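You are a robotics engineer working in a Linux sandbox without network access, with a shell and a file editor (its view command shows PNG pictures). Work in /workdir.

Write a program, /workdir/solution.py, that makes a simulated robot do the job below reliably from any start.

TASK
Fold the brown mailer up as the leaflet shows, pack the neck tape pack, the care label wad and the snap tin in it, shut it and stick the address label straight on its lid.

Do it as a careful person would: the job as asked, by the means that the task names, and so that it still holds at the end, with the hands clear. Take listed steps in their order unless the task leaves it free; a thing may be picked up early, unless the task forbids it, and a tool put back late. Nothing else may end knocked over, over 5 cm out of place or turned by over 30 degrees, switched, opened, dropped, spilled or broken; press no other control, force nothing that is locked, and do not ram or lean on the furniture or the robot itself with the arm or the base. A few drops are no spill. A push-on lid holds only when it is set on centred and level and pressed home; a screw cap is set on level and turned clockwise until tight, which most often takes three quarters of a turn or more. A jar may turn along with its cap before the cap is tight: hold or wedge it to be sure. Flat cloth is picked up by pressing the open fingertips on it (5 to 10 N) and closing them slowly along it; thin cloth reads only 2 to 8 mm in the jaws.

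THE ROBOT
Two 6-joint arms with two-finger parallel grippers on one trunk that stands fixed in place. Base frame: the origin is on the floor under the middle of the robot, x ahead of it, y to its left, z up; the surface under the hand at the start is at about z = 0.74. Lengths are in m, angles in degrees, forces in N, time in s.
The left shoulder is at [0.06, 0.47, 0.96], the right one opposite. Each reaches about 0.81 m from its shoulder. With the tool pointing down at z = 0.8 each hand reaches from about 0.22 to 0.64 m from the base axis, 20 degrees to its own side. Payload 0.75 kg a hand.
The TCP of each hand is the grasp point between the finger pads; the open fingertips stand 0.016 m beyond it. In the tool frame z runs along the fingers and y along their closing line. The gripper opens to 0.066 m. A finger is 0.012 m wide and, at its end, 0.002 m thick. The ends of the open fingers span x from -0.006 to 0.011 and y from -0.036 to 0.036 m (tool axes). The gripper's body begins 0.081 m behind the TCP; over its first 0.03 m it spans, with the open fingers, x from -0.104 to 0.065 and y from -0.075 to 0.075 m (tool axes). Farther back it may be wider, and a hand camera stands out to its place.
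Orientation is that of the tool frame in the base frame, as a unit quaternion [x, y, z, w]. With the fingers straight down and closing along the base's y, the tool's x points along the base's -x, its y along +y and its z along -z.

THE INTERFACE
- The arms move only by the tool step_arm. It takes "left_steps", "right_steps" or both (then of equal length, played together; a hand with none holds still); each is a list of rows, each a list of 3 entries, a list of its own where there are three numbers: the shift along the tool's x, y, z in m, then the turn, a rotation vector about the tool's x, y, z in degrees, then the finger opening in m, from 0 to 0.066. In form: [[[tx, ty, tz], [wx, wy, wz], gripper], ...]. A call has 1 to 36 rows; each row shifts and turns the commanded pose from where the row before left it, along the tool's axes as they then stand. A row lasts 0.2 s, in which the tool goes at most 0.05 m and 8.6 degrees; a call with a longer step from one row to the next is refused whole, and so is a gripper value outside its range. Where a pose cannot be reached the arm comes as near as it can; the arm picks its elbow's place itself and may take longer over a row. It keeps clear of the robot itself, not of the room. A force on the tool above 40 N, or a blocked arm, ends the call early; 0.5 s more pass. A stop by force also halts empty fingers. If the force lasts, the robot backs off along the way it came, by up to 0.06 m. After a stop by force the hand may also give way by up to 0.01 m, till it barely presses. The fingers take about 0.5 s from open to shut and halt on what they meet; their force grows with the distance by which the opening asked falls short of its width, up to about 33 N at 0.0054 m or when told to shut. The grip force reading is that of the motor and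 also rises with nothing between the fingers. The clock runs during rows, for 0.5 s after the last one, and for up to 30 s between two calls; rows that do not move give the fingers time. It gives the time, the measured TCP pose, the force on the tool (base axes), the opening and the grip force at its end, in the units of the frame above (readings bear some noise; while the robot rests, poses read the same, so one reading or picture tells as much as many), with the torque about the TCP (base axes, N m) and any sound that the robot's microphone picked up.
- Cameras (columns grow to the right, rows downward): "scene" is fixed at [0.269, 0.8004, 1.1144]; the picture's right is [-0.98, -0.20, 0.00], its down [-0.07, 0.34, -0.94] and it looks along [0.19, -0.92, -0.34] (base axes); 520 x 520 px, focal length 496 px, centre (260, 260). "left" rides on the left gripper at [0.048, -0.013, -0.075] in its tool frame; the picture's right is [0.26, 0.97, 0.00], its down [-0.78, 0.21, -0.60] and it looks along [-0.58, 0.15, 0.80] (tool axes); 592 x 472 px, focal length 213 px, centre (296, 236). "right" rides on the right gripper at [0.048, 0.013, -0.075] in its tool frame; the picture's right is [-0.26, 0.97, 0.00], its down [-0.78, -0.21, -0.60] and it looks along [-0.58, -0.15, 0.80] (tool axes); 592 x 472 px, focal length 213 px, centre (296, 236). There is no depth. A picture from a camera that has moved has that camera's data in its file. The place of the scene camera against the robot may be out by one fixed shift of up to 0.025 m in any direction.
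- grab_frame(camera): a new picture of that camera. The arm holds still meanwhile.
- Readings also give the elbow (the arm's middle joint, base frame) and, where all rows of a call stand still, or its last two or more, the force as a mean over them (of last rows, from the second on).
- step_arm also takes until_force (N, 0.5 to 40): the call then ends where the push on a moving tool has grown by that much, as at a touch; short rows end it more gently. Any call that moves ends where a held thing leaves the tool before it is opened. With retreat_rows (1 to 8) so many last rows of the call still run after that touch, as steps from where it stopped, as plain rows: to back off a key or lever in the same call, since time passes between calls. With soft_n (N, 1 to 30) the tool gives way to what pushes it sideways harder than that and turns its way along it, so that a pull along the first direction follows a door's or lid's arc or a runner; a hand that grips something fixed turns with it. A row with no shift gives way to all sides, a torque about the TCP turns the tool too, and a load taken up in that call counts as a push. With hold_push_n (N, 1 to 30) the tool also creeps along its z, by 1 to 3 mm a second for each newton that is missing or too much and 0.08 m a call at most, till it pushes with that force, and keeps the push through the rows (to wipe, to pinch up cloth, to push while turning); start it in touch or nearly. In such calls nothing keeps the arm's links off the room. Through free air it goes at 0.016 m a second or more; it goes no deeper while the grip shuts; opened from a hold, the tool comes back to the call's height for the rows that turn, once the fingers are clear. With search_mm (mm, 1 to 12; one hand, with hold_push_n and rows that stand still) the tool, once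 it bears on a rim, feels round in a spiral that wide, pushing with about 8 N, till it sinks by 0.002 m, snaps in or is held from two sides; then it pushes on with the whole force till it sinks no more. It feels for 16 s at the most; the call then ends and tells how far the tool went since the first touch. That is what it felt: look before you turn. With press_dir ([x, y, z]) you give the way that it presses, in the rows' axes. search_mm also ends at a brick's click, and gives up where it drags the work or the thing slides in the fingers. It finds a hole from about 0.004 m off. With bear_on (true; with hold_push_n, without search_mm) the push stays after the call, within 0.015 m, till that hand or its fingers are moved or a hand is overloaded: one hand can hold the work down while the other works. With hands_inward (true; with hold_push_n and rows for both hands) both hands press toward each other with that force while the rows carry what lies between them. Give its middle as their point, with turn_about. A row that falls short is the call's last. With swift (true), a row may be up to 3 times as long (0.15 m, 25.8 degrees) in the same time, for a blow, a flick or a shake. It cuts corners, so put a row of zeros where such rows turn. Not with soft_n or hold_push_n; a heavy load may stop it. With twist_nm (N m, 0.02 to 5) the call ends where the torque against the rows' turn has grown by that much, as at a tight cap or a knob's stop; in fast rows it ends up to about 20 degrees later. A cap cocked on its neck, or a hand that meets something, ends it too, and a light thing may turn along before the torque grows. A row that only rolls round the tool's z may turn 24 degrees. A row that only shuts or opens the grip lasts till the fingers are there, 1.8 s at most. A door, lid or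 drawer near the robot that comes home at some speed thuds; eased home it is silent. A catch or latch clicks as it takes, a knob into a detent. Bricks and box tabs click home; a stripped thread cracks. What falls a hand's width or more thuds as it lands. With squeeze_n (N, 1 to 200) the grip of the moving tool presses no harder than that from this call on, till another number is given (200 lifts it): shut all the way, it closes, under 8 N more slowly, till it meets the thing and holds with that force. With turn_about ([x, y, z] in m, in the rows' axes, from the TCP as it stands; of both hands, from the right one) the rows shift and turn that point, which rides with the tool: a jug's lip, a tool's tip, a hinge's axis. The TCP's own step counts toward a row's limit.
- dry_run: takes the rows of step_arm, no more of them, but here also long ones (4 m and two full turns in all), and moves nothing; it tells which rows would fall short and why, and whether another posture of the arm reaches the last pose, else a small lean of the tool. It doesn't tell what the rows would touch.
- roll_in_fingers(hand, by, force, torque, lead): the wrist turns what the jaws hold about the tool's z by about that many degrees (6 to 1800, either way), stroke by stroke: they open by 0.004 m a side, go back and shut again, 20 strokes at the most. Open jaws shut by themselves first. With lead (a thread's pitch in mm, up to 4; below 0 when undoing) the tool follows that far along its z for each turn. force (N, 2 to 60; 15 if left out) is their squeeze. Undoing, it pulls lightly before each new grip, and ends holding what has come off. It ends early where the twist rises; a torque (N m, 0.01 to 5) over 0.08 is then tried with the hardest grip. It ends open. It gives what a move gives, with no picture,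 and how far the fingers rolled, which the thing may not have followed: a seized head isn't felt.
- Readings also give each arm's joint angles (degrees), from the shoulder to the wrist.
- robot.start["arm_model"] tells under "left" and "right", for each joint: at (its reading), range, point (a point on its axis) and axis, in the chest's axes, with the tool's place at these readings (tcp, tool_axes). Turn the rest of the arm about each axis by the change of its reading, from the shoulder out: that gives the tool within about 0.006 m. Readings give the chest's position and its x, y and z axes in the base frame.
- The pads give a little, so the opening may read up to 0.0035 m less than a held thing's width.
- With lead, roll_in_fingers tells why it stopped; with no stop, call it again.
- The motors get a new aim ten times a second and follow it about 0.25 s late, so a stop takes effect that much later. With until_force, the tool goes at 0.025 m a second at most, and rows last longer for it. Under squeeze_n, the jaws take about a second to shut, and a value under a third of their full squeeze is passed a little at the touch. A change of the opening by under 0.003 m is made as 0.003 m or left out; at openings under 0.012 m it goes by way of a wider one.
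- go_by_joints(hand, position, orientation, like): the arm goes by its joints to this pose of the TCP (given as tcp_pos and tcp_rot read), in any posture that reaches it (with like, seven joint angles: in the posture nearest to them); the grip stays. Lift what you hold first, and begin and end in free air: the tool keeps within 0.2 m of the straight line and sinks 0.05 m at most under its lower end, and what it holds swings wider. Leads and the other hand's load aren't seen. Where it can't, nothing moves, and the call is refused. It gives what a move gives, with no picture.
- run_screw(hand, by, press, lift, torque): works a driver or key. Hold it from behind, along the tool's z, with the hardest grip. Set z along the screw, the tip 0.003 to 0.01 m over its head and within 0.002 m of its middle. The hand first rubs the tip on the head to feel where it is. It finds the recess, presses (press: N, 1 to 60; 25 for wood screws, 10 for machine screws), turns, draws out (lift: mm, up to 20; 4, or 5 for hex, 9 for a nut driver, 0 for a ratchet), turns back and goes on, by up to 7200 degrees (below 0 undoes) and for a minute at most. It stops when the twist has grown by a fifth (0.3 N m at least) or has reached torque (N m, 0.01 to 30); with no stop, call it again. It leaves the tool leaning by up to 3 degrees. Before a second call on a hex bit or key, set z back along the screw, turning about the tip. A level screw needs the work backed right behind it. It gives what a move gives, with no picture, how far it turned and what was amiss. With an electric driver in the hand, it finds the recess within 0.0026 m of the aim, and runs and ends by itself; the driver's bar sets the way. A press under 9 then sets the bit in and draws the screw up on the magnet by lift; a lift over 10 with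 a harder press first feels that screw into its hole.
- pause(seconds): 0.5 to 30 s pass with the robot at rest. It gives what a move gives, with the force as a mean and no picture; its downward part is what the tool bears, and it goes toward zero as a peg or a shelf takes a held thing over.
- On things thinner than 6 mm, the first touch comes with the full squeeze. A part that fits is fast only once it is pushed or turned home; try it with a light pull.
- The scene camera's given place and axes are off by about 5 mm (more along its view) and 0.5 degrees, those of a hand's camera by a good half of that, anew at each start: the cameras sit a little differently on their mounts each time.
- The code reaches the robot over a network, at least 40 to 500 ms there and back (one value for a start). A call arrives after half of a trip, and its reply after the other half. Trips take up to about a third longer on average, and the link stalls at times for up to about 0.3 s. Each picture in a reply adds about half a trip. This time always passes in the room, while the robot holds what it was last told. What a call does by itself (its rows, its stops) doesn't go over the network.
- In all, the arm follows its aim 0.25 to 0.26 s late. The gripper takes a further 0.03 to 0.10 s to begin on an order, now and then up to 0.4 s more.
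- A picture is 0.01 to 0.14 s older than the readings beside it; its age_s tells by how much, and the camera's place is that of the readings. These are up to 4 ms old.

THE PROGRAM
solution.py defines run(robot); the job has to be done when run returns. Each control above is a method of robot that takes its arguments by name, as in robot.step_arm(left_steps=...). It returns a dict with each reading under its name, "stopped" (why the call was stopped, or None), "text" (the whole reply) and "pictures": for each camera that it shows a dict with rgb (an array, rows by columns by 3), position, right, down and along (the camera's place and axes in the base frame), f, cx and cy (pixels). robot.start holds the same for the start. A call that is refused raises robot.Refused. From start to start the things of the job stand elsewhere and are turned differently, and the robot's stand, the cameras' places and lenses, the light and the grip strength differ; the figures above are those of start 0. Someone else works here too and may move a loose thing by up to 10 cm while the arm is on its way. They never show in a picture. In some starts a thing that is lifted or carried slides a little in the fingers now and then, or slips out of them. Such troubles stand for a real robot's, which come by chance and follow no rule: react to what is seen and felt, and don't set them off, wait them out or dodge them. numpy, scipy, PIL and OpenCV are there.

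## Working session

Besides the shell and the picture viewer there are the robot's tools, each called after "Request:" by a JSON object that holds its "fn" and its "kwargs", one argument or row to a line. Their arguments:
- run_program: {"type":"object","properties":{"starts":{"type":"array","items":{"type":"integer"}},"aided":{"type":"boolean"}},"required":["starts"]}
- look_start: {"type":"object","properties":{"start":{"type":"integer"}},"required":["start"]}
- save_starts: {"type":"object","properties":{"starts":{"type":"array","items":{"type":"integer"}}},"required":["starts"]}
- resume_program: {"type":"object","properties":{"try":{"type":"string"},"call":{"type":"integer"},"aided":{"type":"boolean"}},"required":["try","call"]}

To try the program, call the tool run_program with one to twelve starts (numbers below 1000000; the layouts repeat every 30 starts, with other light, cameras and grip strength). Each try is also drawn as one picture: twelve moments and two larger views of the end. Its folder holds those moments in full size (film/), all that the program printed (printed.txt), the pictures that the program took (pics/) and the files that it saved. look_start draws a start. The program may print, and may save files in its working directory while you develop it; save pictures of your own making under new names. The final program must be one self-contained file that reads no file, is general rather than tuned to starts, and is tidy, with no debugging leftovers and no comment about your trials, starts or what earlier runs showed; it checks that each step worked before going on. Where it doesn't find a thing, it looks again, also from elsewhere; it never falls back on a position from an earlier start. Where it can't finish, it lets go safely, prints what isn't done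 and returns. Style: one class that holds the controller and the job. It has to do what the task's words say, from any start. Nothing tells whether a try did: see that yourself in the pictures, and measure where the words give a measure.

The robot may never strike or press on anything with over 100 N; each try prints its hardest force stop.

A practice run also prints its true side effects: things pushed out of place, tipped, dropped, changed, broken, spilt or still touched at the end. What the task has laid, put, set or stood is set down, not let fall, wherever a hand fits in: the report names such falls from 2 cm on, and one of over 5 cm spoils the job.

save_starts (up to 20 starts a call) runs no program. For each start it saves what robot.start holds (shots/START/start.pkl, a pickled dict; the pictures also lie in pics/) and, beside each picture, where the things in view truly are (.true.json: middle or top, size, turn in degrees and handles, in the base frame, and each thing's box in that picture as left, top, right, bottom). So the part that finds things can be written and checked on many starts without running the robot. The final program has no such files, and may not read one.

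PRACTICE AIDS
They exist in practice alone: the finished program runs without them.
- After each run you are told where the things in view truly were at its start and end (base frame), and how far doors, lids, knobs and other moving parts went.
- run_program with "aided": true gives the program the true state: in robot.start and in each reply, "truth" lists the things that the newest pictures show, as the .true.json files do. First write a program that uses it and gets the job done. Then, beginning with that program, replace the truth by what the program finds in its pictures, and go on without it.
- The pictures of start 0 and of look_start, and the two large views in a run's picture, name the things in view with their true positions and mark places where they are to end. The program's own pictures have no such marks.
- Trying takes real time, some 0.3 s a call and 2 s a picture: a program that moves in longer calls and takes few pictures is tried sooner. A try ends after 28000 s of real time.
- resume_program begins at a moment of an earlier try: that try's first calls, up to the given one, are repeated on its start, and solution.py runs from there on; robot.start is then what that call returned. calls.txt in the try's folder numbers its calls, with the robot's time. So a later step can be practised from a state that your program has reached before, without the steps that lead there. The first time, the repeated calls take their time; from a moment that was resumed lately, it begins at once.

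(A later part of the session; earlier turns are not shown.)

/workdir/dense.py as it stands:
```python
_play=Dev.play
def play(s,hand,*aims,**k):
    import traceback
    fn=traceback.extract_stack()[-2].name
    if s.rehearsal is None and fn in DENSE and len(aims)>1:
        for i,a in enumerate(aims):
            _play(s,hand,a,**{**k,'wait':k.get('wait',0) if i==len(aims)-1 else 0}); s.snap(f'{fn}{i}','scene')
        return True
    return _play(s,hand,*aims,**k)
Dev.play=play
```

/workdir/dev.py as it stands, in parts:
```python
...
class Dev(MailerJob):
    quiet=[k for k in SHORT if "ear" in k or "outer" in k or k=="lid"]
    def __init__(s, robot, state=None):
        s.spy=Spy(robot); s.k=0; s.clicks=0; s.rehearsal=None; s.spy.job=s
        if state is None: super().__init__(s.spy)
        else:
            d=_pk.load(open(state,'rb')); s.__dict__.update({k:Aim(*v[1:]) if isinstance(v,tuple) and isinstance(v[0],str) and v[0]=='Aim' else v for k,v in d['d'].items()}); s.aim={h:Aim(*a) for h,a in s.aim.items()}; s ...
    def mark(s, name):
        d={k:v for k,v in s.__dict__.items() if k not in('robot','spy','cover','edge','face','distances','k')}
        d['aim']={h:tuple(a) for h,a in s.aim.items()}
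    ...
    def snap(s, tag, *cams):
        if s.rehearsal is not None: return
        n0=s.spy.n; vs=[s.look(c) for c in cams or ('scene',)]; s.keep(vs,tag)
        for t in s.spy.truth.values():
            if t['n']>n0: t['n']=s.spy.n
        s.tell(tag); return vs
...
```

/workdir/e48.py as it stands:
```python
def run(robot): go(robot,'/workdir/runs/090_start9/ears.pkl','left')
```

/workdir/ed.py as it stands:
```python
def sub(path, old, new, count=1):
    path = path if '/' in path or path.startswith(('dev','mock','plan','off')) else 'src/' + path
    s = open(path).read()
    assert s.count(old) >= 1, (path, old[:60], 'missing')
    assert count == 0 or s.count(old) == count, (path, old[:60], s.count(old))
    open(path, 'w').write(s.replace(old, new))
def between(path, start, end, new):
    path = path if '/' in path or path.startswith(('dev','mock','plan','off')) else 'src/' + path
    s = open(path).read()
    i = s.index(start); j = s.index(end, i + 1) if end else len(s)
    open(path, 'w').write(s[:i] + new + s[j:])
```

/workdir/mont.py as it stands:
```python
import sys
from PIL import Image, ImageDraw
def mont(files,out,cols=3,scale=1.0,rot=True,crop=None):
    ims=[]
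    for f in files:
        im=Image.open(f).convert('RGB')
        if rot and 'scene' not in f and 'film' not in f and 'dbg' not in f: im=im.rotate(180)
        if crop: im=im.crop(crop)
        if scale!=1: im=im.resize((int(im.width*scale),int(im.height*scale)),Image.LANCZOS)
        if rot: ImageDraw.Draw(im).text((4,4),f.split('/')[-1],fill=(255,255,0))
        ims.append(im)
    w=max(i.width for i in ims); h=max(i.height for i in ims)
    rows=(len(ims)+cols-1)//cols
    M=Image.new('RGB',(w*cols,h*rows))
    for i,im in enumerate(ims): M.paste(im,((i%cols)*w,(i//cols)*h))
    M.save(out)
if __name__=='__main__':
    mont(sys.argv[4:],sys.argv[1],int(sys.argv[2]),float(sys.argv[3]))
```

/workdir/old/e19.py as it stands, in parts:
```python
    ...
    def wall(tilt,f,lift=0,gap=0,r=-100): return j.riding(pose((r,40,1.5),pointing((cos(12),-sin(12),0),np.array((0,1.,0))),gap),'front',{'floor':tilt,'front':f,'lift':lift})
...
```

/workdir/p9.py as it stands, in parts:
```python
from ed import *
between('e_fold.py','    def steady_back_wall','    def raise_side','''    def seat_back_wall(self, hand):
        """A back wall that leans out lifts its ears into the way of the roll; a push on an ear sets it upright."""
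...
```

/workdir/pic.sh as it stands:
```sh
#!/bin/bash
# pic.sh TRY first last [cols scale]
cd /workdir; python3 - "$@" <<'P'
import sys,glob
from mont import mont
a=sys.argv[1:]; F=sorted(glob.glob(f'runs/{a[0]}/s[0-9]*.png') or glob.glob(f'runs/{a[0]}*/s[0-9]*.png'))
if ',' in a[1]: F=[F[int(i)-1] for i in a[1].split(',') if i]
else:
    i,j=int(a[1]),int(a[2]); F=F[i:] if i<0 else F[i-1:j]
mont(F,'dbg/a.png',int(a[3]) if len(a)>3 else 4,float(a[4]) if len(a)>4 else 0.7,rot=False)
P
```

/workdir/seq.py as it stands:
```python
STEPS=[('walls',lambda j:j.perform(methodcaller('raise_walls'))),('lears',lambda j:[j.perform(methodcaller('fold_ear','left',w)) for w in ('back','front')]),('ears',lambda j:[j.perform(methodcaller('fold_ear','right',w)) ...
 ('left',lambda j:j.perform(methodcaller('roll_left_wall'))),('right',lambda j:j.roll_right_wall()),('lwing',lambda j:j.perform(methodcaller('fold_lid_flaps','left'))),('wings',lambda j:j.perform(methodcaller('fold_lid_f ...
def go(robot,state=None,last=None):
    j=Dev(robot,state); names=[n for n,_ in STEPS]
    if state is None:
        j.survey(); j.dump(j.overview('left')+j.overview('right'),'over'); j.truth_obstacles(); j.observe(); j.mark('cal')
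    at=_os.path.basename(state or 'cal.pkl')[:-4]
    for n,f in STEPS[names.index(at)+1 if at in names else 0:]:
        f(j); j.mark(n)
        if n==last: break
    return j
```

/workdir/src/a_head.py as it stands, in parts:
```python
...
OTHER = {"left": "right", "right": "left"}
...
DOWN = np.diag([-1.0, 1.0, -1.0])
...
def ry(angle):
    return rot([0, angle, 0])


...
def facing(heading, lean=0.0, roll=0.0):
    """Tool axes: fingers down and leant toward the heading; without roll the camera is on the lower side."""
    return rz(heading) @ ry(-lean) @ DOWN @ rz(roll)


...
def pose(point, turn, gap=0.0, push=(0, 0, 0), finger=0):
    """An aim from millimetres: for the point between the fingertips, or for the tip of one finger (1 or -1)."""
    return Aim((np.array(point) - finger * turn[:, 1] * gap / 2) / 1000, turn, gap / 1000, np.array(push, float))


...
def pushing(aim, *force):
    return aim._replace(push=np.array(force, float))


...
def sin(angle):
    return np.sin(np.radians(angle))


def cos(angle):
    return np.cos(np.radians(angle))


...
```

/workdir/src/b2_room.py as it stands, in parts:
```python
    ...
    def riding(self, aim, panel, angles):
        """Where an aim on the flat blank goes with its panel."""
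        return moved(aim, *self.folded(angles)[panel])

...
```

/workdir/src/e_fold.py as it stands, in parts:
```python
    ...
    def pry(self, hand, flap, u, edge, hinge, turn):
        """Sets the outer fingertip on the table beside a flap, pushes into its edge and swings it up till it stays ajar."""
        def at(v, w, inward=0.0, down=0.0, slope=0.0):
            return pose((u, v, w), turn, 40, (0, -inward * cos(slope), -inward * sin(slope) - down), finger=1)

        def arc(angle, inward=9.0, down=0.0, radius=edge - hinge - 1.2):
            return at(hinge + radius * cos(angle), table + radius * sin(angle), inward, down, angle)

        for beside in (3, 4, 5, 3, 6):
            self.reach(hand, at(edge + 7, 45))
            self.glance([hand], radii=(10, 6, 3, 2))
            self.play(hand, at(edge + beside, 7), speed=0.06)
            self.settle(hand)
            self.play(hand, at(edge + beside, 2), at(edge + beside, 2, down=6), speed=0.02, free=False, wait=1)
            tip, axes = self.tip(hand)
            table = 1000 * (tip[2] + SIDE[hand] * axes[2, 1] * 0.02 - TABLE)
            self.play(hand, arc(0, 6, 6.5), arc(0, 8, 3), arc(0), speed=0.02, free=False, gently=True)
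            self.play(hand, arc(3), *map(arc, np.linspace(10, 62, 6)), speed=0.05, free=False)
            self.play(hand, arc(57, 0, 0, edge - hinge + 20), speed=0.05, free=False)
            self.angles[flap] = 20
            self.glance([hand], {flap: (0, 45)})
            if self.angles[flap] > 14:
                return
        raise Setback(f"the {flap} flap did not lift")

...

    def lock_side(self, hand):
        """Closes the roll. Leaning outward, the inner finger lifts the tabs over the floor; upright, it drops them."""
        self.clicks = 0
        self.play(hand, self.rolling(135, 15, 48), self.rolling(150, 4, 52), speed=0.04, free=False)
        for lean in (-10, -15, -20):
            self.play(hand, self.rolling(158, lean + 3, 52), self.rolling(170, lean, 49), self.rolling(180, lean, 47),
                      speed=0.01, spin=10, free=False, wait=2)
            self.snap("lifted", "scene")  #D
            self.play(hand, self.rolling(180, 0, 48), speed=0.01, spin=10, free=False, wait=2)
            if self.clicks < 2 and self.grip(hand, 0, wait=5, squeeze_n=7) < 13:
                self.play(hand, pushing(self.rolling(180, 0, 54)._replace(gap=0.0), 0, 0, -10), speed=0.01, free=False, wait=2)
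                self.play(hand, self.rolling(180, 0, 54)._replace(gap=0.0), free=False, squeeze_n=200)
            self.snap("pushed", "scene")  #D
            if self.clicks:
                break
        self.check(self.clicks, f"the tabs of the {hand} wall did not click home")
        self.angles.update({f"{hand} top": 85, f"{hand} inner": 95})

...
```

```bash
cd /workdir && cat src/c_see.py
```

```text
    # ---------------------------------------------------------------- the mailer's shape

    def prepare_model(self):
        """Sample points along all panel edges, and a map of which panel covers each place of the blank."""
        self.cover = np.zeros((1000, 1000), np.uint8)
        points, normals, owners = [], [], []
        outlines = [(i, panel.outline, 1) for i, panel in enumerate(PANELS.values())] + [(0, s, -1) for s in SLOTS]
        for index, outline, way in outlines:
            corners = np.round((outline[:, ::-1] * 2000 + (500, 300)) * 16).astype(np.int32)
            cv2.fillPoly(self.cover, [corners], index + 1 if way > 0 else 0, shift=4)
            way *= np.sign(cv2.contourArea(outline.astype(np.float32), True))
            for a, b in zip(outline, np.roll(outline, -1, 0)):
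                length = np.linalg.norm(b - a)
                if length > 0.006:
                    along = (b - a) / length
                    for x in np.linspace(0.002, length - 0.002, int(length / 0.003)):
                        points.append([*(a + along * x), CARD / 2])
                        normals.append([way * along[1], -way * along[0], 0])
                        owners.append(index)
        self.edge = (np.array(points), np.array(normals), np.array(owners))
        cells = np.argwhere(self.cover[::14, ::14]) * 14
        inside = np.c_[(cells - (300, 500)) / 2000, np.full(len(cells), CARD / 2)]
        self.face = (np.vstack([inside, points[::2]]), np.r_[self.cover[tuple(cells.T)] - 1, owners[::2]])

    @staticmethod
    def folded(angles, box=None):
        """For each panel the rotation and shift that take the flat blank's points to the box frame (or the room)."""
        frames = {}
        for name, panel in PANELS.items():
            if panel.parent is None:
                tilt, heel = ry(angles.get("floor", 0.0)), PANELS["back"].hinge
                shift = heel - tilt @ heel + UP * angles.get("lift", 0.0) / 1000
                frames[name] = (tilt, shift) if box is None else (rz(box[2]) @ tilt, rz(box[2]) @ shift + (*box[:2], TABLE))
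                continue
            turn, shift = frames[panel.parent]
            fold = rot(np.array([panel.out[1], -panel.out[0], 0]) * angles.get(name, 0.0))
            frames[name] = (turn @ fold, shift + turn @ (panel.hinge - fold @ panel.hinge))
        return frames

    def depth_of_card(self, frames, eye, rays):
        """How far along each ray the nearest panel lies (inf where there is none), and which it is."""
        nearest, which = np.full(len(rays), np.inf), np.full(len(rays), -1)
        for index, (turn, shift) in enumerate(frames.values()):
            start, way = turn.T @ (eye - shift), rays @ turn
            for height in (0.0, CARD):
                reach = (height - start[2]) / np.where(abs(way[:, 2]) < 1e-6, 1e-6, way[:, 2])
                cell = np.clip((start[:2] + way[:, :2] * reach[:, None]) * 2000 + (300.5, 500.5), 0, 999).astype(int)
                hit = (self.cover[cell[:, 0], cell[:, 1]] == index + 1) & (reach > 0) & (reach < nearest)
                nearest[hit], which[hit] = reach[hit], index
        return nearest, which

    def to_room(self, point):
        return np.array([*self.box[:2], TABLE]) + rz(self.box[2]) @ np.asarray(point, float)

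    def to_box(self, point):
        return (point - np.array([*self.box[:2], TABLE])) @ rz(self.box[2])

    # ---------------------------------------------------------------- pictures

    @staticmethod
    def given_axes(picture):
        return Rotation.from_matrix(np.stack([picture[k] for k in ("right", "down", "along")], 1)).as_matrix()

    def camera_pose(self, view, errors=None):
        hand = view["camera"]
        if hand == "scene":  #D
            return view["position"], self.given_axes(view)  #D
        errors = self.errors[hand] if errors is None else errors
        p, turn = self.true_pose(hand, view["q"], errors)
        place, axes = self.mount[hand]
        return p + turn @ (place + errors[12:15]), turn @ rot(errors[15:18]) @ axes

    def look(self, camera):
        """A new picture with the camera's true pose and the layers that the fits need."""
        view = dict(self.robot.grab_frame(camera=camera)["pictures"][camera], camera=camera)
        if camera in HANDS:
            place, axes = self.mount[camera]
            turn = self.given_axes(view) @ axes.T
            view["q"] = self.solve(camera, view["position"] - turn @ place, turn, self.joints(camera))
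        view["pose"] = self.camera_pose(view)
        return self.with_layers(view)

    @staticmethod
    def with_layers(view):
        rgb = cv2.GaussianBlur(view["rgb"].astype(np.float32), (0, 0), 0.7)
        dark = cv2.morphologyEx((rgb.max(-1) < 60).astype(np.uint8), cv2.MORPH_OPEN, np.ones((7, 7), np.uint8))
        view.update(blue=rgb[..., 2], brown=(rgb[..., 0] - rgb[..., 2]) / (rgb.sum(-1) + 30),
                    dark=cv2.dilate(dark, np.ones((7, 7), np.uint8)))
        grey = np.percentile(view["brown"][view["dark"] == 0], 15) if (view["dark"] == 0).any() else 0.0
        view["card"] = np.clip((view["brown"] - grey - 0.085) / 0.03, -1, 1) * (view["dark"] == 0)
        return view

    @staticmethod
    def project(view, points, pose=None):
        """Pixels (column, row) and depth of points in the room."""
        eye, axes = pose or view["pose"]
        local = (points - eye) @ axes
        pixels = view["f"] * local[..., :2] / np.maximum(local[..., 2:], 1e-3) + (view["cx"] - 0.5, view["cy"] - 0.5)
        return pixels, local[..., 2]

    @staticmethod
    def rays(view, pixels, pose=None):
        flat = (np.asarray(pixels, float) - (view["cx"] - 0.5, view["cy"] - 0.5)) / view["f"]
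        return unit(np.concatenate([flat, np.ones_like(flat[..., :1])], -1) @ (pose or view["pose"])[1].T)

    @staticmethod
    def sample(layer, pixels, order=1):
        return map_coordinates(layer, [pixels[..., 1], pixels[..., 0]], order=order, mode="nearest")

    def in_sight(self, view, pixels, depth, margin=3):
        rows, columns = view["dark"].shape
        return (depth > 0.02) & np.all((pixels > margin) & (pixels < (columns - margin - 1, rows - margin - 1)), -1)

    def place_points(self, frames, points, owners):
        turns, shifts = (np.array(part) for part in zip(*frames.values()))
        return np.einsum("nij,nj->ni", turns[owners], points) + shifts[owners]

    def match_outline(self, view, frames, radius, pose=None):
        """Finds the card's outline against its background within so many pixels of where the model has it."""
        pose = pose or view["pose"]
        points, normals, owners = self.edge

        def seen(flat):
            return self.project(view, self.place_points(frames, flat, owners), pose)

        pixels, depth = seen(points)
        across = unit(seen(points + np.cross(normals, UP) * 1e-4)[0] - pixels)[:, ::-1] * (-1, 1)
        across *= np.sign(((seen(points + normals * 1e-4)[0] - pixels) * across).sum(1))[:, None]
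        points = points + np.sign(((seen(points + UP * 1e-4)[0] - pixels) * across).sum(1))[:, None] * UP * CARD / 2
        pixels, depth = seen(points)
        keep = self.in_sight(view, pixels, depth)
        for gap in (1.2, 3.0):
            beside = self.rays(view, pixels + across * gap, pose)
            keep &= np.isinf(self.depth_of_card(frames, pose[0], beside)[0])
        points, owners, pixels, across = points[keep], owners[keep], pixels[keep], across[keep]
        steps = np.arange(-radius - 3, radius + 3.01, 0.5)
        line = pixels[:, None] + across[:, None] * steps[:, None]
        blue, brown, dark = self.sample(view["blue"], line), self.sample(view["brown"], line), self.sample(view["dark"], line, 0)
        slope, steps = blue[:, 7:-5] - blue[:, 5:-7], steps[6:-6]
        fading = np.maximum(brown[:, :-12] - brown[:, 12:], brown[:, 2:-10] - brown[:, 8:-4])
        score = slope * (fading > 0.04) * (dark[:, 6:-6] == 0) * (1 - 0.3 * abs(steps) / radius)
        each, best = np.arange(len(score)), score.argmax(1)
        found = (score[each, best] > 4) & (best > 0) & (best < len(steps) - 1)
        best = np.clip(best, 1, len(steps) - 2)
        a, b, c = (slope[each, best + k] for k in (-1, 0, 1))
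        offset = steps[best] + 0.5 * np.clip(0.5 * (a - c) / np.minimum(a - 2 * b + c, -1e-6), -1, 1)
        share = found.sum() / (10 + (dark.max(1) == 0).sum())
        return points[found], owners[found], (pixels + across * offset[:, None])[found], across[found], share

    @staticmethod
    def adjust(misfit, x, spread, noise=None, rounds=3, prior=None):
        """Gauss-Newton with a prior; with a noise level the misfits are weighed robustly. Gives x and its information."""
        prior = np.zeros(len(x)) if prior is None else prior
        for _ in range(rounds):
            r = misfit(x)
            slopes = np.stack([(misfit(x + step) - r) / 0.01 for step in np.diag(spread * 0.01)], 1)
            weight = np.ones(len(r)) if noise is None else 1 / (1 + (r / noise) ** 2) / (2 * noise) ** 2
            information = slopes.T @ (slopes * weight[:, None]) + np.eye(len(x))
            x = x - spread * np.linalg.solve(information, slopes.T @ (weight * r) + (x - prior) / spread)
        return x, information / np.outer(spread, spread)

    @staticmethod
    def climb(score, x, steps):
        """The nearby x with the best score, found by ever smaller steps."""
        best = score(x)
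        for scale in (1, 0.5, 0.25):
            for _ in range(12):
                tried = x + np.vstack([np.diag(steps), -np.diag(steps)]) * scale
                scores = [score(y) for y in tried]
                if max(scores) <= best:
                    break
                x, best = tried[np.argmax(scores)], max(scores)
        return x

    def fit_camera(self, view, roughly):
        """The camera's pose as the mailer's outline tells it, with its information, or None."""
        frames, (eye, axes) = self.folded(self.angles, self.box), self.camera_pose(view)
        spread = np.repeat((0.01, 3.0), 3)

        def at(y):
            return eye + y[:3], rot(y[3:]) @ axes

        x = np.zeros(6)
        if roughly:
            x = self.climb(lambda y: self.agreement([{**view, "pose": at(y)}], self.angles, self.box)
                           - 150 * ((y / spread) ** 2).sum(), x, spread * 0.7)
        for radius in (14, 9, 6, 4, 3, 2):
            points, owners, pixels, across, share = self.match_outline(view, frames, radius, at(x))
            if len(points) < 60:
                return None
            placed = self.place_points(frames, points, owners)

            def misfit(y):
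                return ((self.project(view, placed, at(y))[0] - pixels) * across).sum(1)

            x, information = self.adjust(misfit, x, spread, radius / 4, 4)
        view["share"] = share, np.median(abs(misfit(x)))  #D
        return (*at(x), information) if share > 0.65 and np.median(abs(misfit(x))) < 0.5 else None

    def fit_mailer(self, views, names=(), shift=0.004, give=10.0, radii=(10, 6, 3, 2)):
        """Refines the mailer's place and the named folds from its outline. Returns how much of the outline fits."""
        start = np.r_[self.box, [self.angles[n] for n in names]]
        spread = np.r_[shift, shift, shift * 400, np.full(len(names), give)]
        x = start.copy()

        def frames_at(y):
            return self.folded({**self.angles, **dict(zip(names, y[3:]))}, y[:3])

        for radius in radii:
            matches = [self.match_outline(view, frames_at(x), radius) for view in views]

            def misfit(y):
                frames = frames_at(y)
                return np.concatenate([((self.project(view, self.place_points(frames, points, owners))[0] - pixels)
                                        * across).sum(1) for view, (points, owners, pixels, across, _) in zip(views, matches)])

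            x = self.adjust(misfit, x, spread, max(radius / 4, 0.7), prior=start)[0]
        self.box = x[:3]
        self.angles.update(zip(names, x[3:]))
        return max(match[-1] for match in matches)

    def silhouette(self, view, frames, names=PANELS):
        """Which pixels these panels cover."""
        eye, axes = view["pose"]
        mask = np.zeros(view["dark"].shape, np.uint8)
        for name in names:
            turn, shift = frames[name]
            outline = PANELS[name].outline
            local = (np.c_[outline, np.full(len(outline), CARD / 2)] @ turn.T + shift - eye) @ axes
            corners = []
            for a, b in zip(local, np.roll(local, -1, 0)):
                if a[2] > NEAR:
                    corners.append(a)
                if (a[2] > NEAR) != (b[2] > NEAR):
                    corners.append(a + (b - a) * (NEAR - a[2]) / (b[2] - a[2]))
            if corners:
                corners = np.array(corners)
                pixels = view["f"] * corners[:, :2] / corners[:, 2:] + (view["cx"] - 0.5, view["cy"] - 0.5)
                cv2.fillPoly(mask, [np.round(pixels * 4).astype(np.int32)], 1, shift=2)
        return mask

    def agreement(self, views, angles, box):
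        """Brown pixels less other pixels under the mailer's silhouette."""
        frames = self.folded(angles, box)
        return sum(float(view["card"][self.silhouette(view, frames) > 0].sum()) for view in views)

    def seek_mailer(self, views):
        """Rough place of the mailer from its silhouette, when it is not where it was."""
        def score(box):
            return self.agreement(views, self.angles, box)

        grid = np.stack(np.meshgrid(*[np.arange(-2, 3)] * 3), -1).reshape(-1, 3) * (0.045, 0.045, 15)
        best = sorted(self.box + grid, key=score)[-4:]
        self.box = max((self.climb(score, box, (0.02, 0.02, 7)) for box in best), key=score)

    def scan_folds(self, views, ranges, step=5.0):
        """Rough folds from the silhouette: each named fold is tried over its range, twice round."""
        for name, (low, high) in list(ranges.items()) * min(2, len(ranges)):
            tried = np.arange(low, high + step / 2, step)
            scores = np.array([self.agreement(views, {**self.angles, name: angle}, self.box) for angle in tried])
            self.angles[name] = tried[np.argmax(scores - 3 * abs(tried - self.angles.get(name, 0.0)))]

    # ---------------------------------------------------------------- finding the blank and calibrating on it

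    def top_view(self, view, layer, corner, size, cell, height):
        """A layer of the picture as seen from above on a level plane, and where it is in sight."""
        x, y = np.meshgrid(corner[0] + cell * np.arange(size[0]), corner[1] + cell * np.arange(size[1]), indexing="ij")
        pixels, depth = self.project(view, np.stack([x, y, np.full_like(x, height)], -1))
        maps = np.clip(pixels, -10, 2000).astype(np.float32)
        return cv2.remap(layer, maps, None, cv2.INTER_LINEAR), self.in_sight(view, pixels, depth)

    def find_blank(self, views):
        """Rough place of the flat blank: where its shape covers the most brown and the least of the table."""
        corner, cell, evidence = np.array([-0.2, -0.8]), 0.004, np.zeros((320, 400), np.float32)
        for view in views:
            brown, seen = self.top_view(view, view["brown"], corner, evidence.shape, cell, TABLE + CARD)
            seen &= self.top_view(view, view["dark"], corner, evidence.shape, cell, TABLE + CARD)[0] == 0
            if seen[80:220, 100:300].sum() > 500:
                low, high = np.percentile(brown[80:220, 100:300][seen[80:220, 100:300]], (15, 97))
                evidence += seen * np.clip((brown - (low + high) / 2) / max(high - low, 0.05) * 4, -1, 1)
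        best = (-np.inf,)
        for yaw in range(-180, 180, 3):
            shape = np.zeros((161, 161), np.float32)
            for panel in PANELS.values():
                cv2.fillPoly(shape, [np.round((panel.outline @ rz(yaw)[:2, :2].T / cell + 80)[:, ::-1]).astype(np.int32)], 1)
            shape = 2 * shape - cv2.dilate(shape, np.ones((9, 9), np.uint8))
            _, score, _, (column, row) = cv2.minMaxLoc(cv2.matchTemplate(evidence, shape, cv2.TM_CCORR))
            best = max(best, (score / (shape > 0).sum(), *(corner + cell * (np.array([row, column]) + 80)), yaw))
        self.box = np.array(best[1:])
        return best[0] > 0.6

    def sight_on_blank(self, view, roughly):
        """Notes with the picture where the camera stood against the blank."""
        fit = self.fit_camera(view, roughly)
        if fit is None:
            return False
        back = np.kron(np.eye(2), rz(-self.box[2]))
        doubt = back @ np.linalg.inv(fit[2]) @ back.T + np.diag([0.0003] * 3 + [0.06] * 3) ** 2
        view["sighting"] = (self.to_box(fit[0]), rz(-self.box[2]) @ fit[1], np.linalg.inv(np.linalg.cholesky(doubt)))
        return True

    def calibrate(self, views):
        """Solves for both arms' errors and the blank's place from the sightings. Returns each one's misfit."""
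        n = len(ARM_SPREAD)
        known = {}

        def misfit(x):
            parts = []
            for index, view in enumerate(views):
                errors = x[:n] if view["camera"] == "left" else x[n:2 * n]
                key = (index, errors.tobytes())
                if key not in known:
                    known[key] = self.camera_pose(view, errors)
                eye, axes = known[key]
                place, turn, weight = view["sighting"]
                back = rz(-x[-1])
                skew = np.degrees(cv2.Rodrigues(back @ axes @ turn.T)[0].ravel())
                parts.append(weight @ np.r_[back @ (eye - (*x[-3:-1], TABLE)) - place, skew])
            return np.concatenate(parts)

        x = np.r_[self.errors["left"], self.errors["right"], self.box]
        spread = np.r_[ARM_SPREAD, ARM_SPREAD, 0.05, 0.05, 10]
        x = self.adjust(misfit, x, spread, rounds=2, prior=np.r_[np.zeros(2 * n), self.box])[0]
        self.errors, self.box = {"left": x[:n], "right": x[n:2 * n]}, x[-3:]
        for h in HANDS:
            p, turn = self.true_pose(h, self.planned[h])
            self.aim[h] = self.aim[h]._replace(p=p + TIP * turn[:, 2], turn=turn)
        return np.linalg.norm(misfit(x).reshape(-1, 6), axis=1)
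```

```bash
cd /workdir && cat runs/093_start9/out.txt | cut -c1-220 | tail -45; ./pic.sh 093 13 28 4 0.75
```

```text
[319] see box [0.329, 0.09, 0.741] 6 t0 F=91 B=90 lw=13? rw=1? | l[  1.9 217.6  49.4] F[-5  3  4] r[  2.  -31.8   3.1] F[ 4  7 14]
      fit 0.82 [330.2  93.2   5.7] {}
[327] see box [0.329, 0.087, 0.741] 6 t0 F=91 B=90 lw=13 rw=1? | l[ -3.5 189.8  78. ] F[ 5 -3 -4] r[ -0.1 -30.1   3.3] F[ 2  0 14]
      fit 0.66 [332.2  90.1   6. ] {'left inner': 12.8}
[329] see box [0.329, 0.087, 0.741] 6 t0 F=91 B=90 lw=13? rw=1? | l[ -1.  212.7  50.8] F[ 2 -1  5] r[  1.6 -30.7   3.3] F[ 0 -1 13]
      fit 0.69 [330.8  90.6   5.5] {}
[338] see box [0.33, 0.086, 0.741] 6 t0 F=91 B=90 lw=13 rw=1? | l[ -1.3 189.1  77.3] F[ 5 -4 -4] r[ -0.3 -29.9   3. ] F[ 1 -1 14]
      fit 0.7 [332.4  89.5   5.9] {'left inner': 12.7}
[340] see box [0.33, 0.086, 0.741] 6 t0 F=91 B=90 lw=13? rw=1? | l[ -0.1 213.8  50.3] F[ 1 -1  4] r[  0.9 -30.1   3. ] F[ 0 -2 14]
      fit 0.64 [331.3  89.6   5.7] {}
[349] see box [0.33, 0.086, 0.741] 6 t0 F=91 B=90 lw=13 rw=1? | l[ -0.4 184.9  77.4] F[ 6 -4 -4] r[ -0.2 -29.5   3.1] F[ 0 -2 14]
      fit 0.62 [332.4  89.2   5.8] {'left inner': 15.1}
    pinch side flap 2.9
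[354] raised box [0.327, 0.09, 0.743] 7 t1 F=89 B=89 lt=2 li=7 lw=13 rw=1? | l[ -4.1 100.6 110.1] F[-5  8 -5] r[ -2.4 -26.3   4.4] F[ 0  0 13]
[359] start_roll0 box [0.327, 0.089, 0.741] 6 t0 F=89 B=89 lt=1 li=8 lw=13? rw=1 | l[ -2.  221.8 134.1] F[1 0 2] r[ -2.1 -27.2   2.8] F[ 0  0 12]
[361] start_roll1 box [0.327, 0.089, 0.741] 6 t0 F=89 B=89 lt=11 li=20 lw=13? rw=1? | l[ -2.9 216.4  70.7] F[0 4 6] r[ -2.1 -27.3   2.7] F[-1  2 13]
[363] start_roll2 box [0.327, 0.089, 0.741] 6 t0 F=89 B=89 lt=18 li=48 lw=13 rw=1? | l[ -3.8 194.4  69.5] F[-4  4  5] r[ -2.1 -27.2   2.8] F[-1  2 13]
[365] start_roll0 box [0.327, 0.089, 0.741] 6 t0 F=89 B=89 lt=18 li=64 lw=13 rw=1? | l[ -3.7 162.8  75.7] F[-4  4  3] r[ -2.1 -27.2   2.8] F[ 0  1 13]
[367] start_roll1 box [0.327, 0.089, 0.741] 6 t0 F=89 B=89 lt=18 li=67 lw=13 rw=1? | l[ -2.6 128.5  81.1] F[-3  4  4] r[ -2.1 -27.2   2.8] F[ 1  2 13]
[369] start_roll2 box [0.327, 0.089, 0.741] 6 t0 F=89 B=89 lt=18 li=78 lw=13 rw=1? | l[-2.9 97.9 68.4] F[-3  5  4] r[ -2.1 -27.3   2.8] F[ 0  3 12]
[371] start_roll3 box [0.327, 0.089, 0.741] 6 t0 F=89 B=89 lt=18 li=84 lw=13 rw=1? | l[-4.  85.3 58.6] F[-4  4  3] r[ -2.1 -27.3   2.8] F[ 0  1 13]
[373] start_roll4 box [0.327, 0.089, 0.741] 6 t0 F=89 B=89 lt=14 li=83 lw=13 rw=1? | l[-3.9 74.9 52.3] F[-4  5  5] r[ -2.1 -27.3   2.8] F[-1  0 14]
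[375] start_roll5 box [0.327, 0.089, 0.741] 6 t0 F=89 B=89 lt=16 li=94 lw=13 rw=1? | l[-3.2 75.3 44.6] F[-5  8  6] r[ -2.1 -27.3   2.8] F[ 1  2 14]
[377] start_roll6 box [0.328, 0.089, 0.741] 6 t0 F=89 B=89 lt=16 li=107 lw=14 rw=1? | l[-1.6 76.6 38.6] F[-4  7  6] r[ -2.  -27.8   2.8] F[ 0  0 14]
[379] started box [0.328, 0.089, 0.741] 6 t0 F=89 B=89 lt=16 li=107 lw=14 rw=1? | l[-1.6 76.6 38.6] F[-4  7  6] r[ -2.  -27.8   2.8] F[ 0  0 14]
[384] lock_side0 box [0.327, 0.084, 0.741] 6 t0 F=89 B=90 lt=15 li=123 lw=16 rw=1 | l[-2.8 73.1 27.6] F[-4  5  3] r[ -21.7 -191.   167.7] F[1 0 4]
[386] lock_side1 box [0.326, 0.084, 0.741] 6 t0 F=89 B=90 lt=15 li=134 lw=16 rw=1 | l[-4.3 76.2 21.5] F[-2  6  3] r[ -22.1 -191.3  167.2] F[ 1 -1  3]
[388] lock_side0 box [0.326, 0.088, 0.741] 5 t0 F=89 B=90 lt=16 li=138 lw=16 rw=1 | l[-4.1 82.3 20.5] F[-4  6  3] r[ -22.8 -191.2  166.1] F[ 0 -1  3]
[390] lock_side1 box [0.327, 0.088, 0.742] 6 t0 F=89 B=90 lt=32 li=132 lw=16 rw=1 | l[-3.9 87.  20.6] F[-4  5  3] r[ -23.  -191.3  165.9] F[0 0 2]
[392] lock_side2 box [0.327, 0.088, 0.742] 7 t0 F=89 B=90 lt=48 li=125 lw=16 rw=1 | l[-4.8 90.8 21. ] F[ 4 -6 -3] r[ -23.1 -191.6  165.4] F[0 0 2]
[393] lifted box [0.327, 0.088, 0.742] 7 t0 F=89 B=90 lt=49 li=125 lw=16 rw=1 | l[-4.8 90.8 21. ] F[ 4 -6 -3] r[ -23.1 -191.6  165.4] F[0 0 2]
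[398] pushed box [0.326, 0.086, 0.746] 6 t1 F=89 B=90 lt=60 li=119 lw=16 rw=1 | l[-5.5 91.1  9.4] F[-1  1 -6] r[ -23.4 -191.5  164.5] F[-1 -1  1]
[400] lock_side0 box [0.327, 0.09, 0.748] 7 t3 F=89 B=90 lt=43 li=114 lw=16 rw=1 | l[-5.5 85.8 20.8] F[-4  7  2] r[ -23.4 -191.5  164.4] F[0 0 0]
[402] lock_side1 box [0.328, 0.09, 0.749] 8 t4 F=89 B=90 lt=44 li=122 lw=16 rw=1 | l[-5.9 90.5 22. ] F[-4  6  2] r[ -23.5 -191.6  164.3] F[-2 -1  1]
[404] lock_side2 box [0.328, 0.092, 0.748] 7 t4 F=89 B=90 lt=48 li=124 lw=16 rw=1 | l[-5.4 94.6 21. ] F[ 5 -7 -4] r[ -23.5 -191.6  163.8] F[ 0 -1  1]
[405] lifted box [0.328, 0.092, 0.748] 7 t4 F=89 B=90 lt=49 li=124 lw=16 rw=1 | l[-5.4 94.6 21. ] F[ 5 -7 -4] r[ -23.5 -191.6  163.8] F[ 0 -1  1]
  STOP 406 step_arm stopped in row 5 (left hand): the held thing left the tool; the commanded pose is now the measured one
[411] pushed box [0.328, 0.08, 0.754] 5 t2 F=89 B=90 lt=60 li=119 lw=16 rw=1 | l[-3.2 84.6 15.8] F[ 1  0 -4] r[ -23.5 -192.   163.6] F[-1  0  0]
[413] lock_side0 box [0.333, 0.084, 0.749] 9 t4 F=89 B=90 lt=42 li=115 lw=16 rw=1 | l[-3.4 79.6 29.5] F[-4  7  2] r[ -23.5 -191.9  163.8] F[-1  0  0]
[415] lock_side1 box [0.334, 0.084, 0.75] 9 t4 F=89 B=90 lt=46 li=123 lw=16 rw=1 | l[-3.6 85.1 29.2] F[-4  7  2] r[ -23.5 -191.9  163.8] F[-1  0  0]
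[417] lock_side2 box [0.336, 0.086, 0.747] 9 t3 F=89 B=90 lt=52 li=123 ri=1 lw=16 rw=1 | l[-2.4 89.  28.6] F[ 5 -6 -3] r[ -23.4 -191.9  163.8] F[-1  1 -1]
[418] lifted box [0.336, 0.086, 0.747] 9 t3 F=89 B=90 lt=52 li=123 ri=1 lw=16 rw=1 | l[-2.4 89.  28.6] F[ 5 -6 -3] r[ -23.4 -191.9  163.8] F[-1  1 -1]
  STOP 419 step_arm stopped in row 12 (left hand): the held thing left the tool; the commanded pose is now the measured one
[424] pushed box [0.333, 0.079, 0.745] 5 t1 F=89 B=89 lt=60 li=119 ri=1 lw=16 rw=1 | l[-1.9 83.6 19.9] F[-1  2 -4] r[ -23.3 -191.6  164.1] F[ 0  0 -1]
ERROR Setback('the tabs of the left wall did not click home') run:1667 > go:1653 > <lambda>:1646 > perform:1551 > roll_left_wall:1334 > finish_roll:1348 > lock_side:1301 > check:991
```

View /workdir/dbg/a.png

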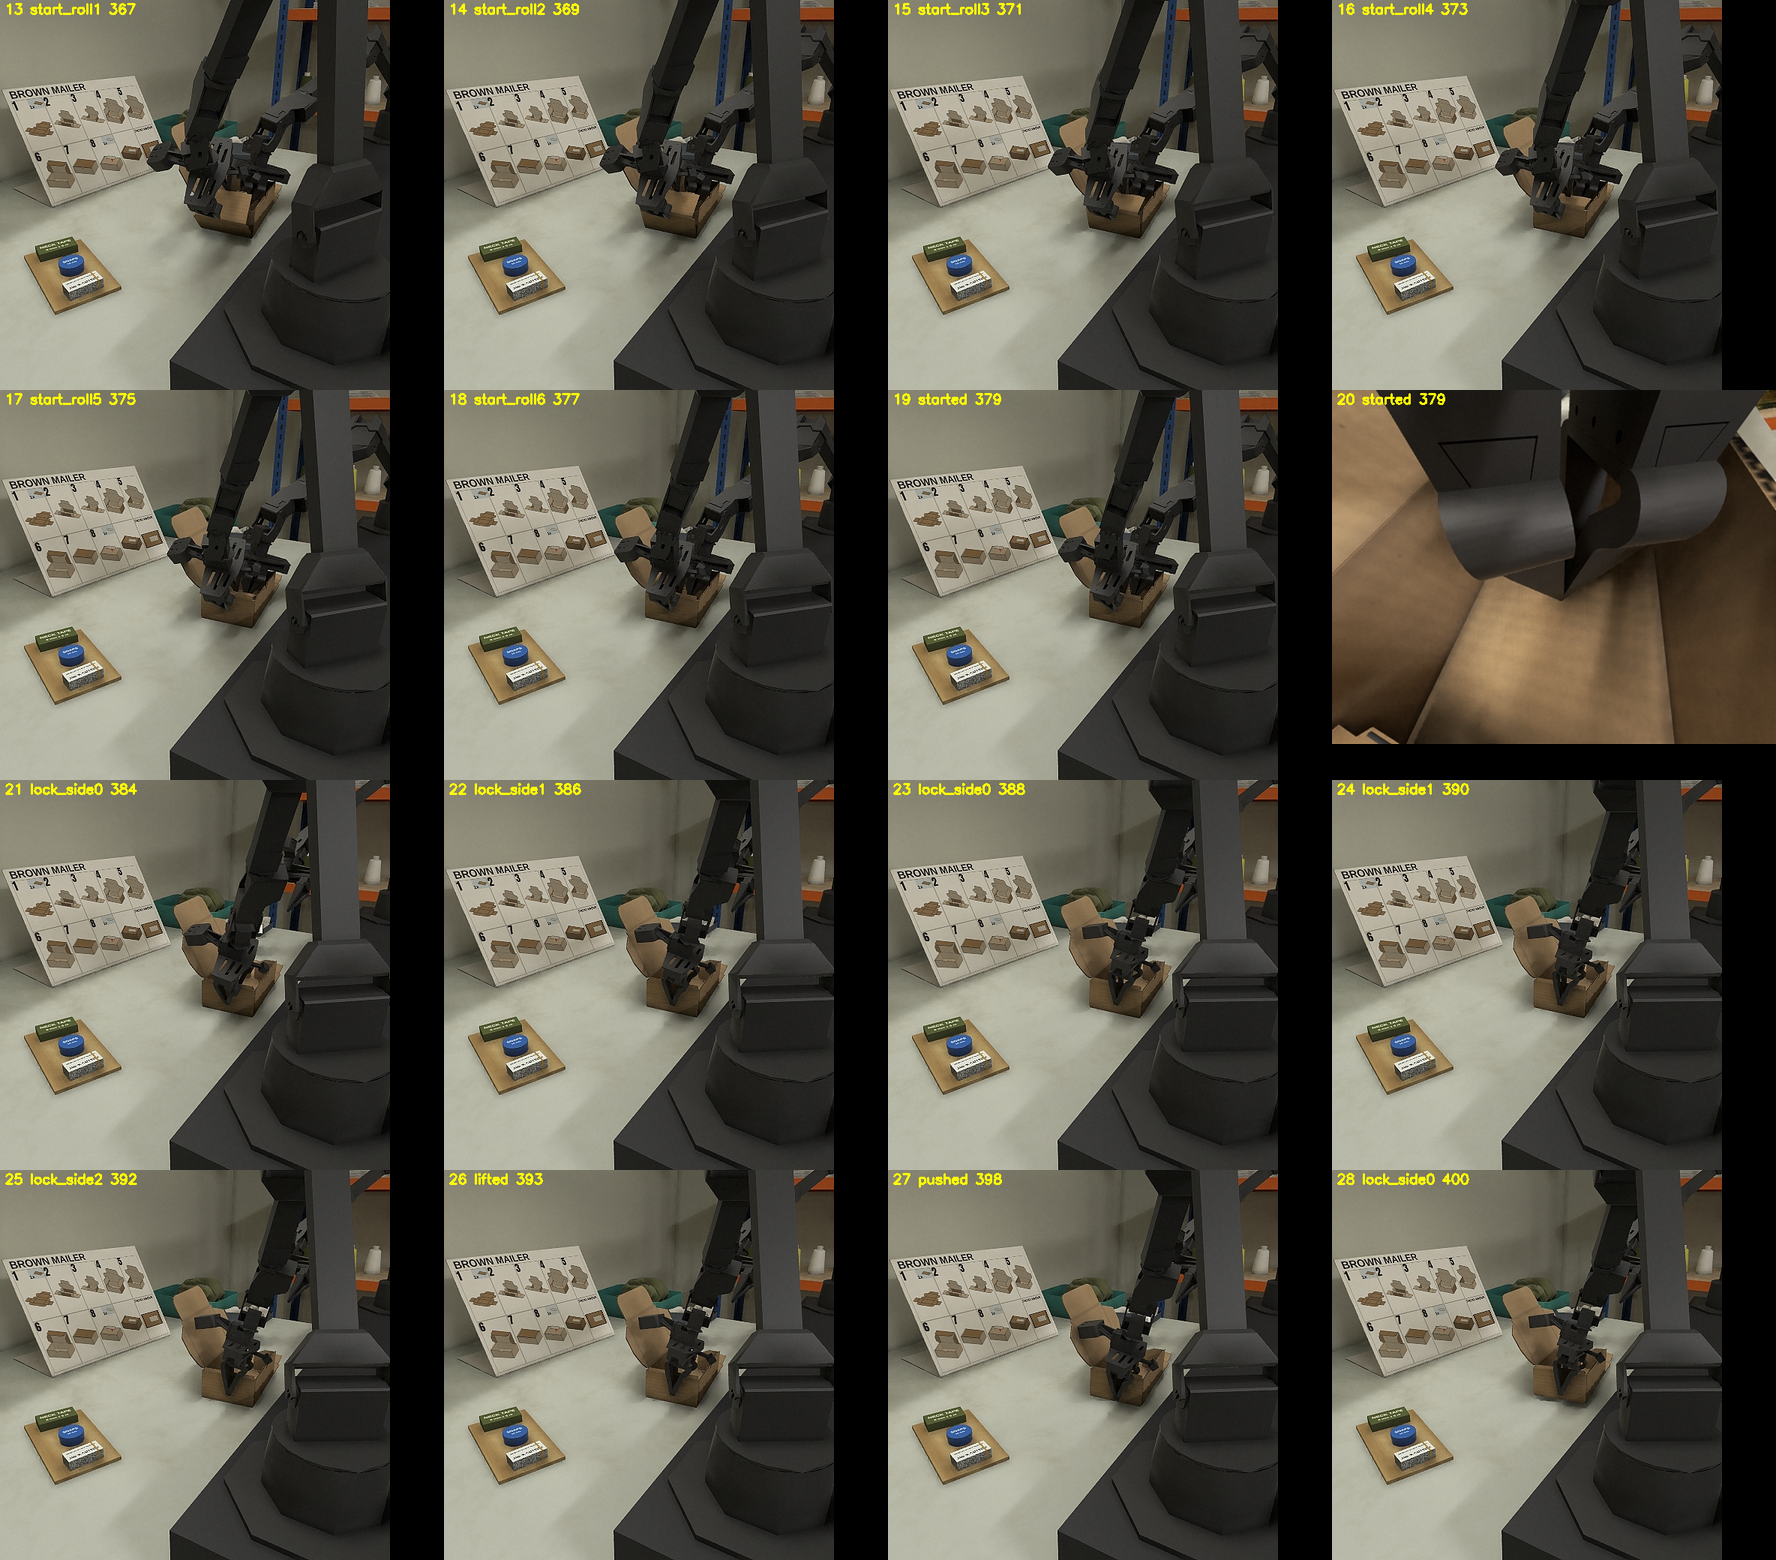

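```bash
cd /workdir && grep -h "fit .*\(inner\|left wing': [0-9.]*}\)" runs/08[5-9]*/out.txt runs/09*/out.txt | grep -v lid | cut -c1-100 | awk '{print $(NF-2),$(NF-1),$NF}' | tr '\n' ';'; cat ed.py
python3 - <<'E'
from ed import *
between('e_fold.py','    @staticmethod\n    def leading','    def lock_side','''    @staticmethod
    def leading(v, w, lean, least=0.0):
        """The inner fingertip at this place, the other finger just outside the upright wall."""
        gap = max((95.5 - v) / cos(lean), (94.7 - v) * cos(lean) - (66 - w) * (sin(lean) + 1 / 16), least)
        return pose((-4, v, w), ry(np.interp(lean, (15, 33), (-12, 0))) @ facing(-90, lean, -90), min(66, gap), finger=-1)

    def rolling(self, curl, lean, radius=38):
        """The inner fingertip on the inner panel when that has come so far round."""
        return self.leading(86.3 - radius * sin(curl) + 1.5 * cos(curl), 65.5 + radius * cos(curl) + 1.5 * sin(curl), lean)

    def start_roll(self, hand):
        """Pushes the raised flap upright and its end over the ears, down between the front and back walls.

        The fingertip keeps close to the wall's top at first, or only the second of the two creases there would fold."""
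        def push(outer, top, lean, force=0.0, off=2.0):
            aim = pose((0, 173, -off), DOWN, 0, (0, 0, force))
            aim = self.riding(aim, "left inner", {"left outer": outer, "left top": top, "left inner": 15})
            return pushing(self.leading(*1000 * aim.p[1:], lean, 24), *aim.push)

        self.play(hand, self.leading(190, 140, 35, 24), self.leading(180, 80, 48, 24), push(49, 5, 48, off=10), speed=0.1)
        self.play(hand, push(60, 5, 44, 1), push(75, 5, 38, 1), push(90, 5, 35, 2), speed=0.06, free=False)
        self.play(hand, *[push(90, top, 35, 4) for top in (30, 55, 80, 98)], speed=0.02, free=False, wait=15)
        self.snap("creased", "scene")  #D
        self.play(hand, self.rolling(113, 29, 25), self.rolling(120, 25), speed=0.04, free=False)
        self.snap("started", "scene", OTHER[hand])  #D
        self.angles.update({f"{hand} outer": 90, f"{hand} top": 70, f"{hand} inner": 50})

''')
sub('e_fold.py','if self.angles[flap] > 14:','if self.angles[flap] > 10:')
E
sed -i 's/ or "outer" in k or k=="lid"\]/ or k=="lid"]/' dev.py
(cat seq.py dense.py; echo "DENSE=('start_roll','lock_side')"; cat e48.py) > e50.py; ./mk.sh e50.py
```

```text
{'left wing': 2.1};{'left wing': 19.5};{'left wing': 0.8};{'left wing': 1.3};{'left wing': 3.9};{'left wing': 25.3};{'left inner': 19.4};{'right inner': 18.7};{'left wing': 4.4};{'left wing': 24.4};{'left inner': 15.3};{'right inner': 21.3};{'left wing': 18.5};{'left inner': 19.5};{'left wing': 0.3};{'left wing': 3.7};{'left wing': 27.2};{'left wing': 4.1};{'left wing': 26.3};{'left inner': 21.1};{'left wing': 1.9};{'left wing': 25.9};{'left inner': 23.2};{'left inner': 18.2};{'right inner': 21.1};{'left inner': 21.0};{'left inner': 12.8};{'left inner': 12.7};{'left inner': 15.1};def sub(path, old, new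, count=1):
    path = path if '/' in path or path.startswith(('dev','mock','plan','off')) else 'src/' + path
    s = open(path).read()
    assert s.count(old) >= 1, (path, old[:60], 'missing')
    assert count == 0 or s.count(old) == count, (path, old[:60], s.count(old))
    open(path, 'w').write(s.replace(old, new))
def between(path, start, end, new):
    path = path if '/' in path or path.startswith(('dev','mock','plan','off')) else 'src/' + path
    s = open(path).read()
    i = s.index(start); j = s.index(end, i + 1) if end else len(s)
    open(path, 'w').write(s[:i] + new + s[j:])
```

Request:
{"fn": "resume_program", "kwargs": {
  "try": "090_start9",
  "call": 303,
  "aided": true
}}

```text
start 9: the program ran to its end; ended at 861 s after 96 calls; force stops 0; side effects: none; picture: runs/094_start9/film.png
truly, at the start (base frame, m): brown mailer middle [0.392, 0.172, 0.741], turned -65.0 degrees; neck tape pack middle [0.551, 0.43, 0.756], turned -117.0 degrees; brown mailer inside top [0.395, 0.174, 0.743], turned -65.0 degrees; care label wad middle [0.425, 0.487, 0.757], turned -110.0 degrees; snap tin middle [0.485, 0.455, 0.757], turned -114.0 degrees; address label middle [0.415, -0.206, 0.816], turned -69.0 degrees; brown mailer right front ear middle [0.362, 0.031, 0.741], turned to -0.0 degrees (shut 90.0, open 0.0); brown mailer front wall middle [0.312, 0.135, 0.741], turned to 0.0 degrees (shut 90.0, open 0.0); brown mailer right outer wall middle [0.444, 0.059, 0.741], turned to -0.0 degrees (shut 90.0, open 0.0); brown mailer right wall top middle [0.459, 0.027, 0.741], turned to 0.0 degrees (shut 90.0, open 0.0); brown mailer right inner wall middle [0.474, -0.004, 0.741], turned to 0.0 degrees (shut 90.0, open 0.0);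 brown mailer left inner wall middle [0.309, 0.348, 0.741], turned to 0.0 degrees (shut 90.0, open 0.0); trim board middle [0.489, 0.458, 0.744], turned -114.0 degrees; brown mailer left front ear middle [0.264, 0.24, 0.741], turned to -0.0 degrees (shut 90.0, open 0.0); brown mailer left wall top middle [0.324, 0.317, 0.741], turned to 0.0 degrees (shut 90.0, open 0.0); brown mailer left back ear middle [0.421, 0.313, 0.741], turned to 0.0 degrees (shut 90.0, open 0.0)
truly, at the end (base frame, m): brown mailer middle [0.332, 0.082, 0.741], turned -83.0 degrees; neck tape pack middle [0.551, 0.43, 0.756], turned -117.0 degrees; brown mailer inside top [0.336, 0.083, 0.743], turned -83.0 degrees; care label wad middle [0.425, 0.487, 0.757], turned -110.0 degrees; snap tin middle [0.485, 0.455, 0.757], turned -114.0 degrees; address label middle [0.415, -0.206, 0.816], turned -69.0 degrees; brown mailer right lid wing middle [0.429, -0.012, 0.852], turned to 1.2 degrees (shut 90.0, open 0.0); brown mailer left lid wing middle [0.4, 0.196, 0.855], turned to 13.5 degrees (shut 90.0, open 0.0); brown mailer left wall top middle [0.321, 0.172, 0.805], turned to 80.5 degrees (shut 90.0, open 0.0); brown mailer right inner wall middle [0.355, -0.11, 0.742], turned to 0.3 degrees (shut 90.0, open 0.0); brown mailer right front ear middle [0.311, -0.013, 0.772], turned to 85.8 degrees (shut 90.0, open 0.0); brown mailer right wall top middle [0.351, -0.076, 0.742], turned to 0.4 degrees (shut 90.0, open 0.0); brown mailer right back ear middle [0.375, -0.005, 0.772], turned to 86.3 degrees (shut 90.0, open 0.0); brown mailer left outer wall middle [0.321, 0.175, 0.773], turned to 89.6 degrees (shut 90.0, open 0.0); brown mailer left front ear middle [0.289, 0.168, 0.772], turned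 to 89.5 degrees (shut 90.0, open 0.0); brown mailer left inner wall middle [0.322, 0.168, 0.775], turned to 98.8 degrees (shut 90.0, open 0.0)
truly, parts that move: brown mailer right front ear turns from 90 (shut) to 0 (open) degrees: -0 at the start, -0 to 86.3 on the way, 85.8 at the end; brown mailer front wall turns from 90 (shut) to 0 (open) degrees: 0 at the start, 0 to 91.1 on the way, 88.1 at the end; brown mailer right outer wall turns from 90 (shut) to 0 (open) degrees: -0 at the start, -0 to 0.2 on the way, 0.2 at the end; brown mailer right wall top turns from 90 (shut) to 0 (open) degrees: 0 at the start, 0 to 0.4 on the way, 0.4 at the end; brown mailer right inner wall turns from 90 (shut) to 0 (open) degrees: 0 at the start, -0.1 to 0.3 on the way, 0.3 at the end; brown mailer left inner wall turns from 90 (shut) to 0 (open) degrees: 0 at the start, -0.1 to 110.2 on the way, 98.8 at the end; brown mailer left front ear turns from 90 (shut) to 0 (open) degrees: -0 at the start, -0 to 91.2 on the way, 89.5 at the end; brown mailer left wall top turns from 90 (shut) to 0 (open) degrees: 0 at the start, 0 to 98.5 on the way, 80.5 at the end
```

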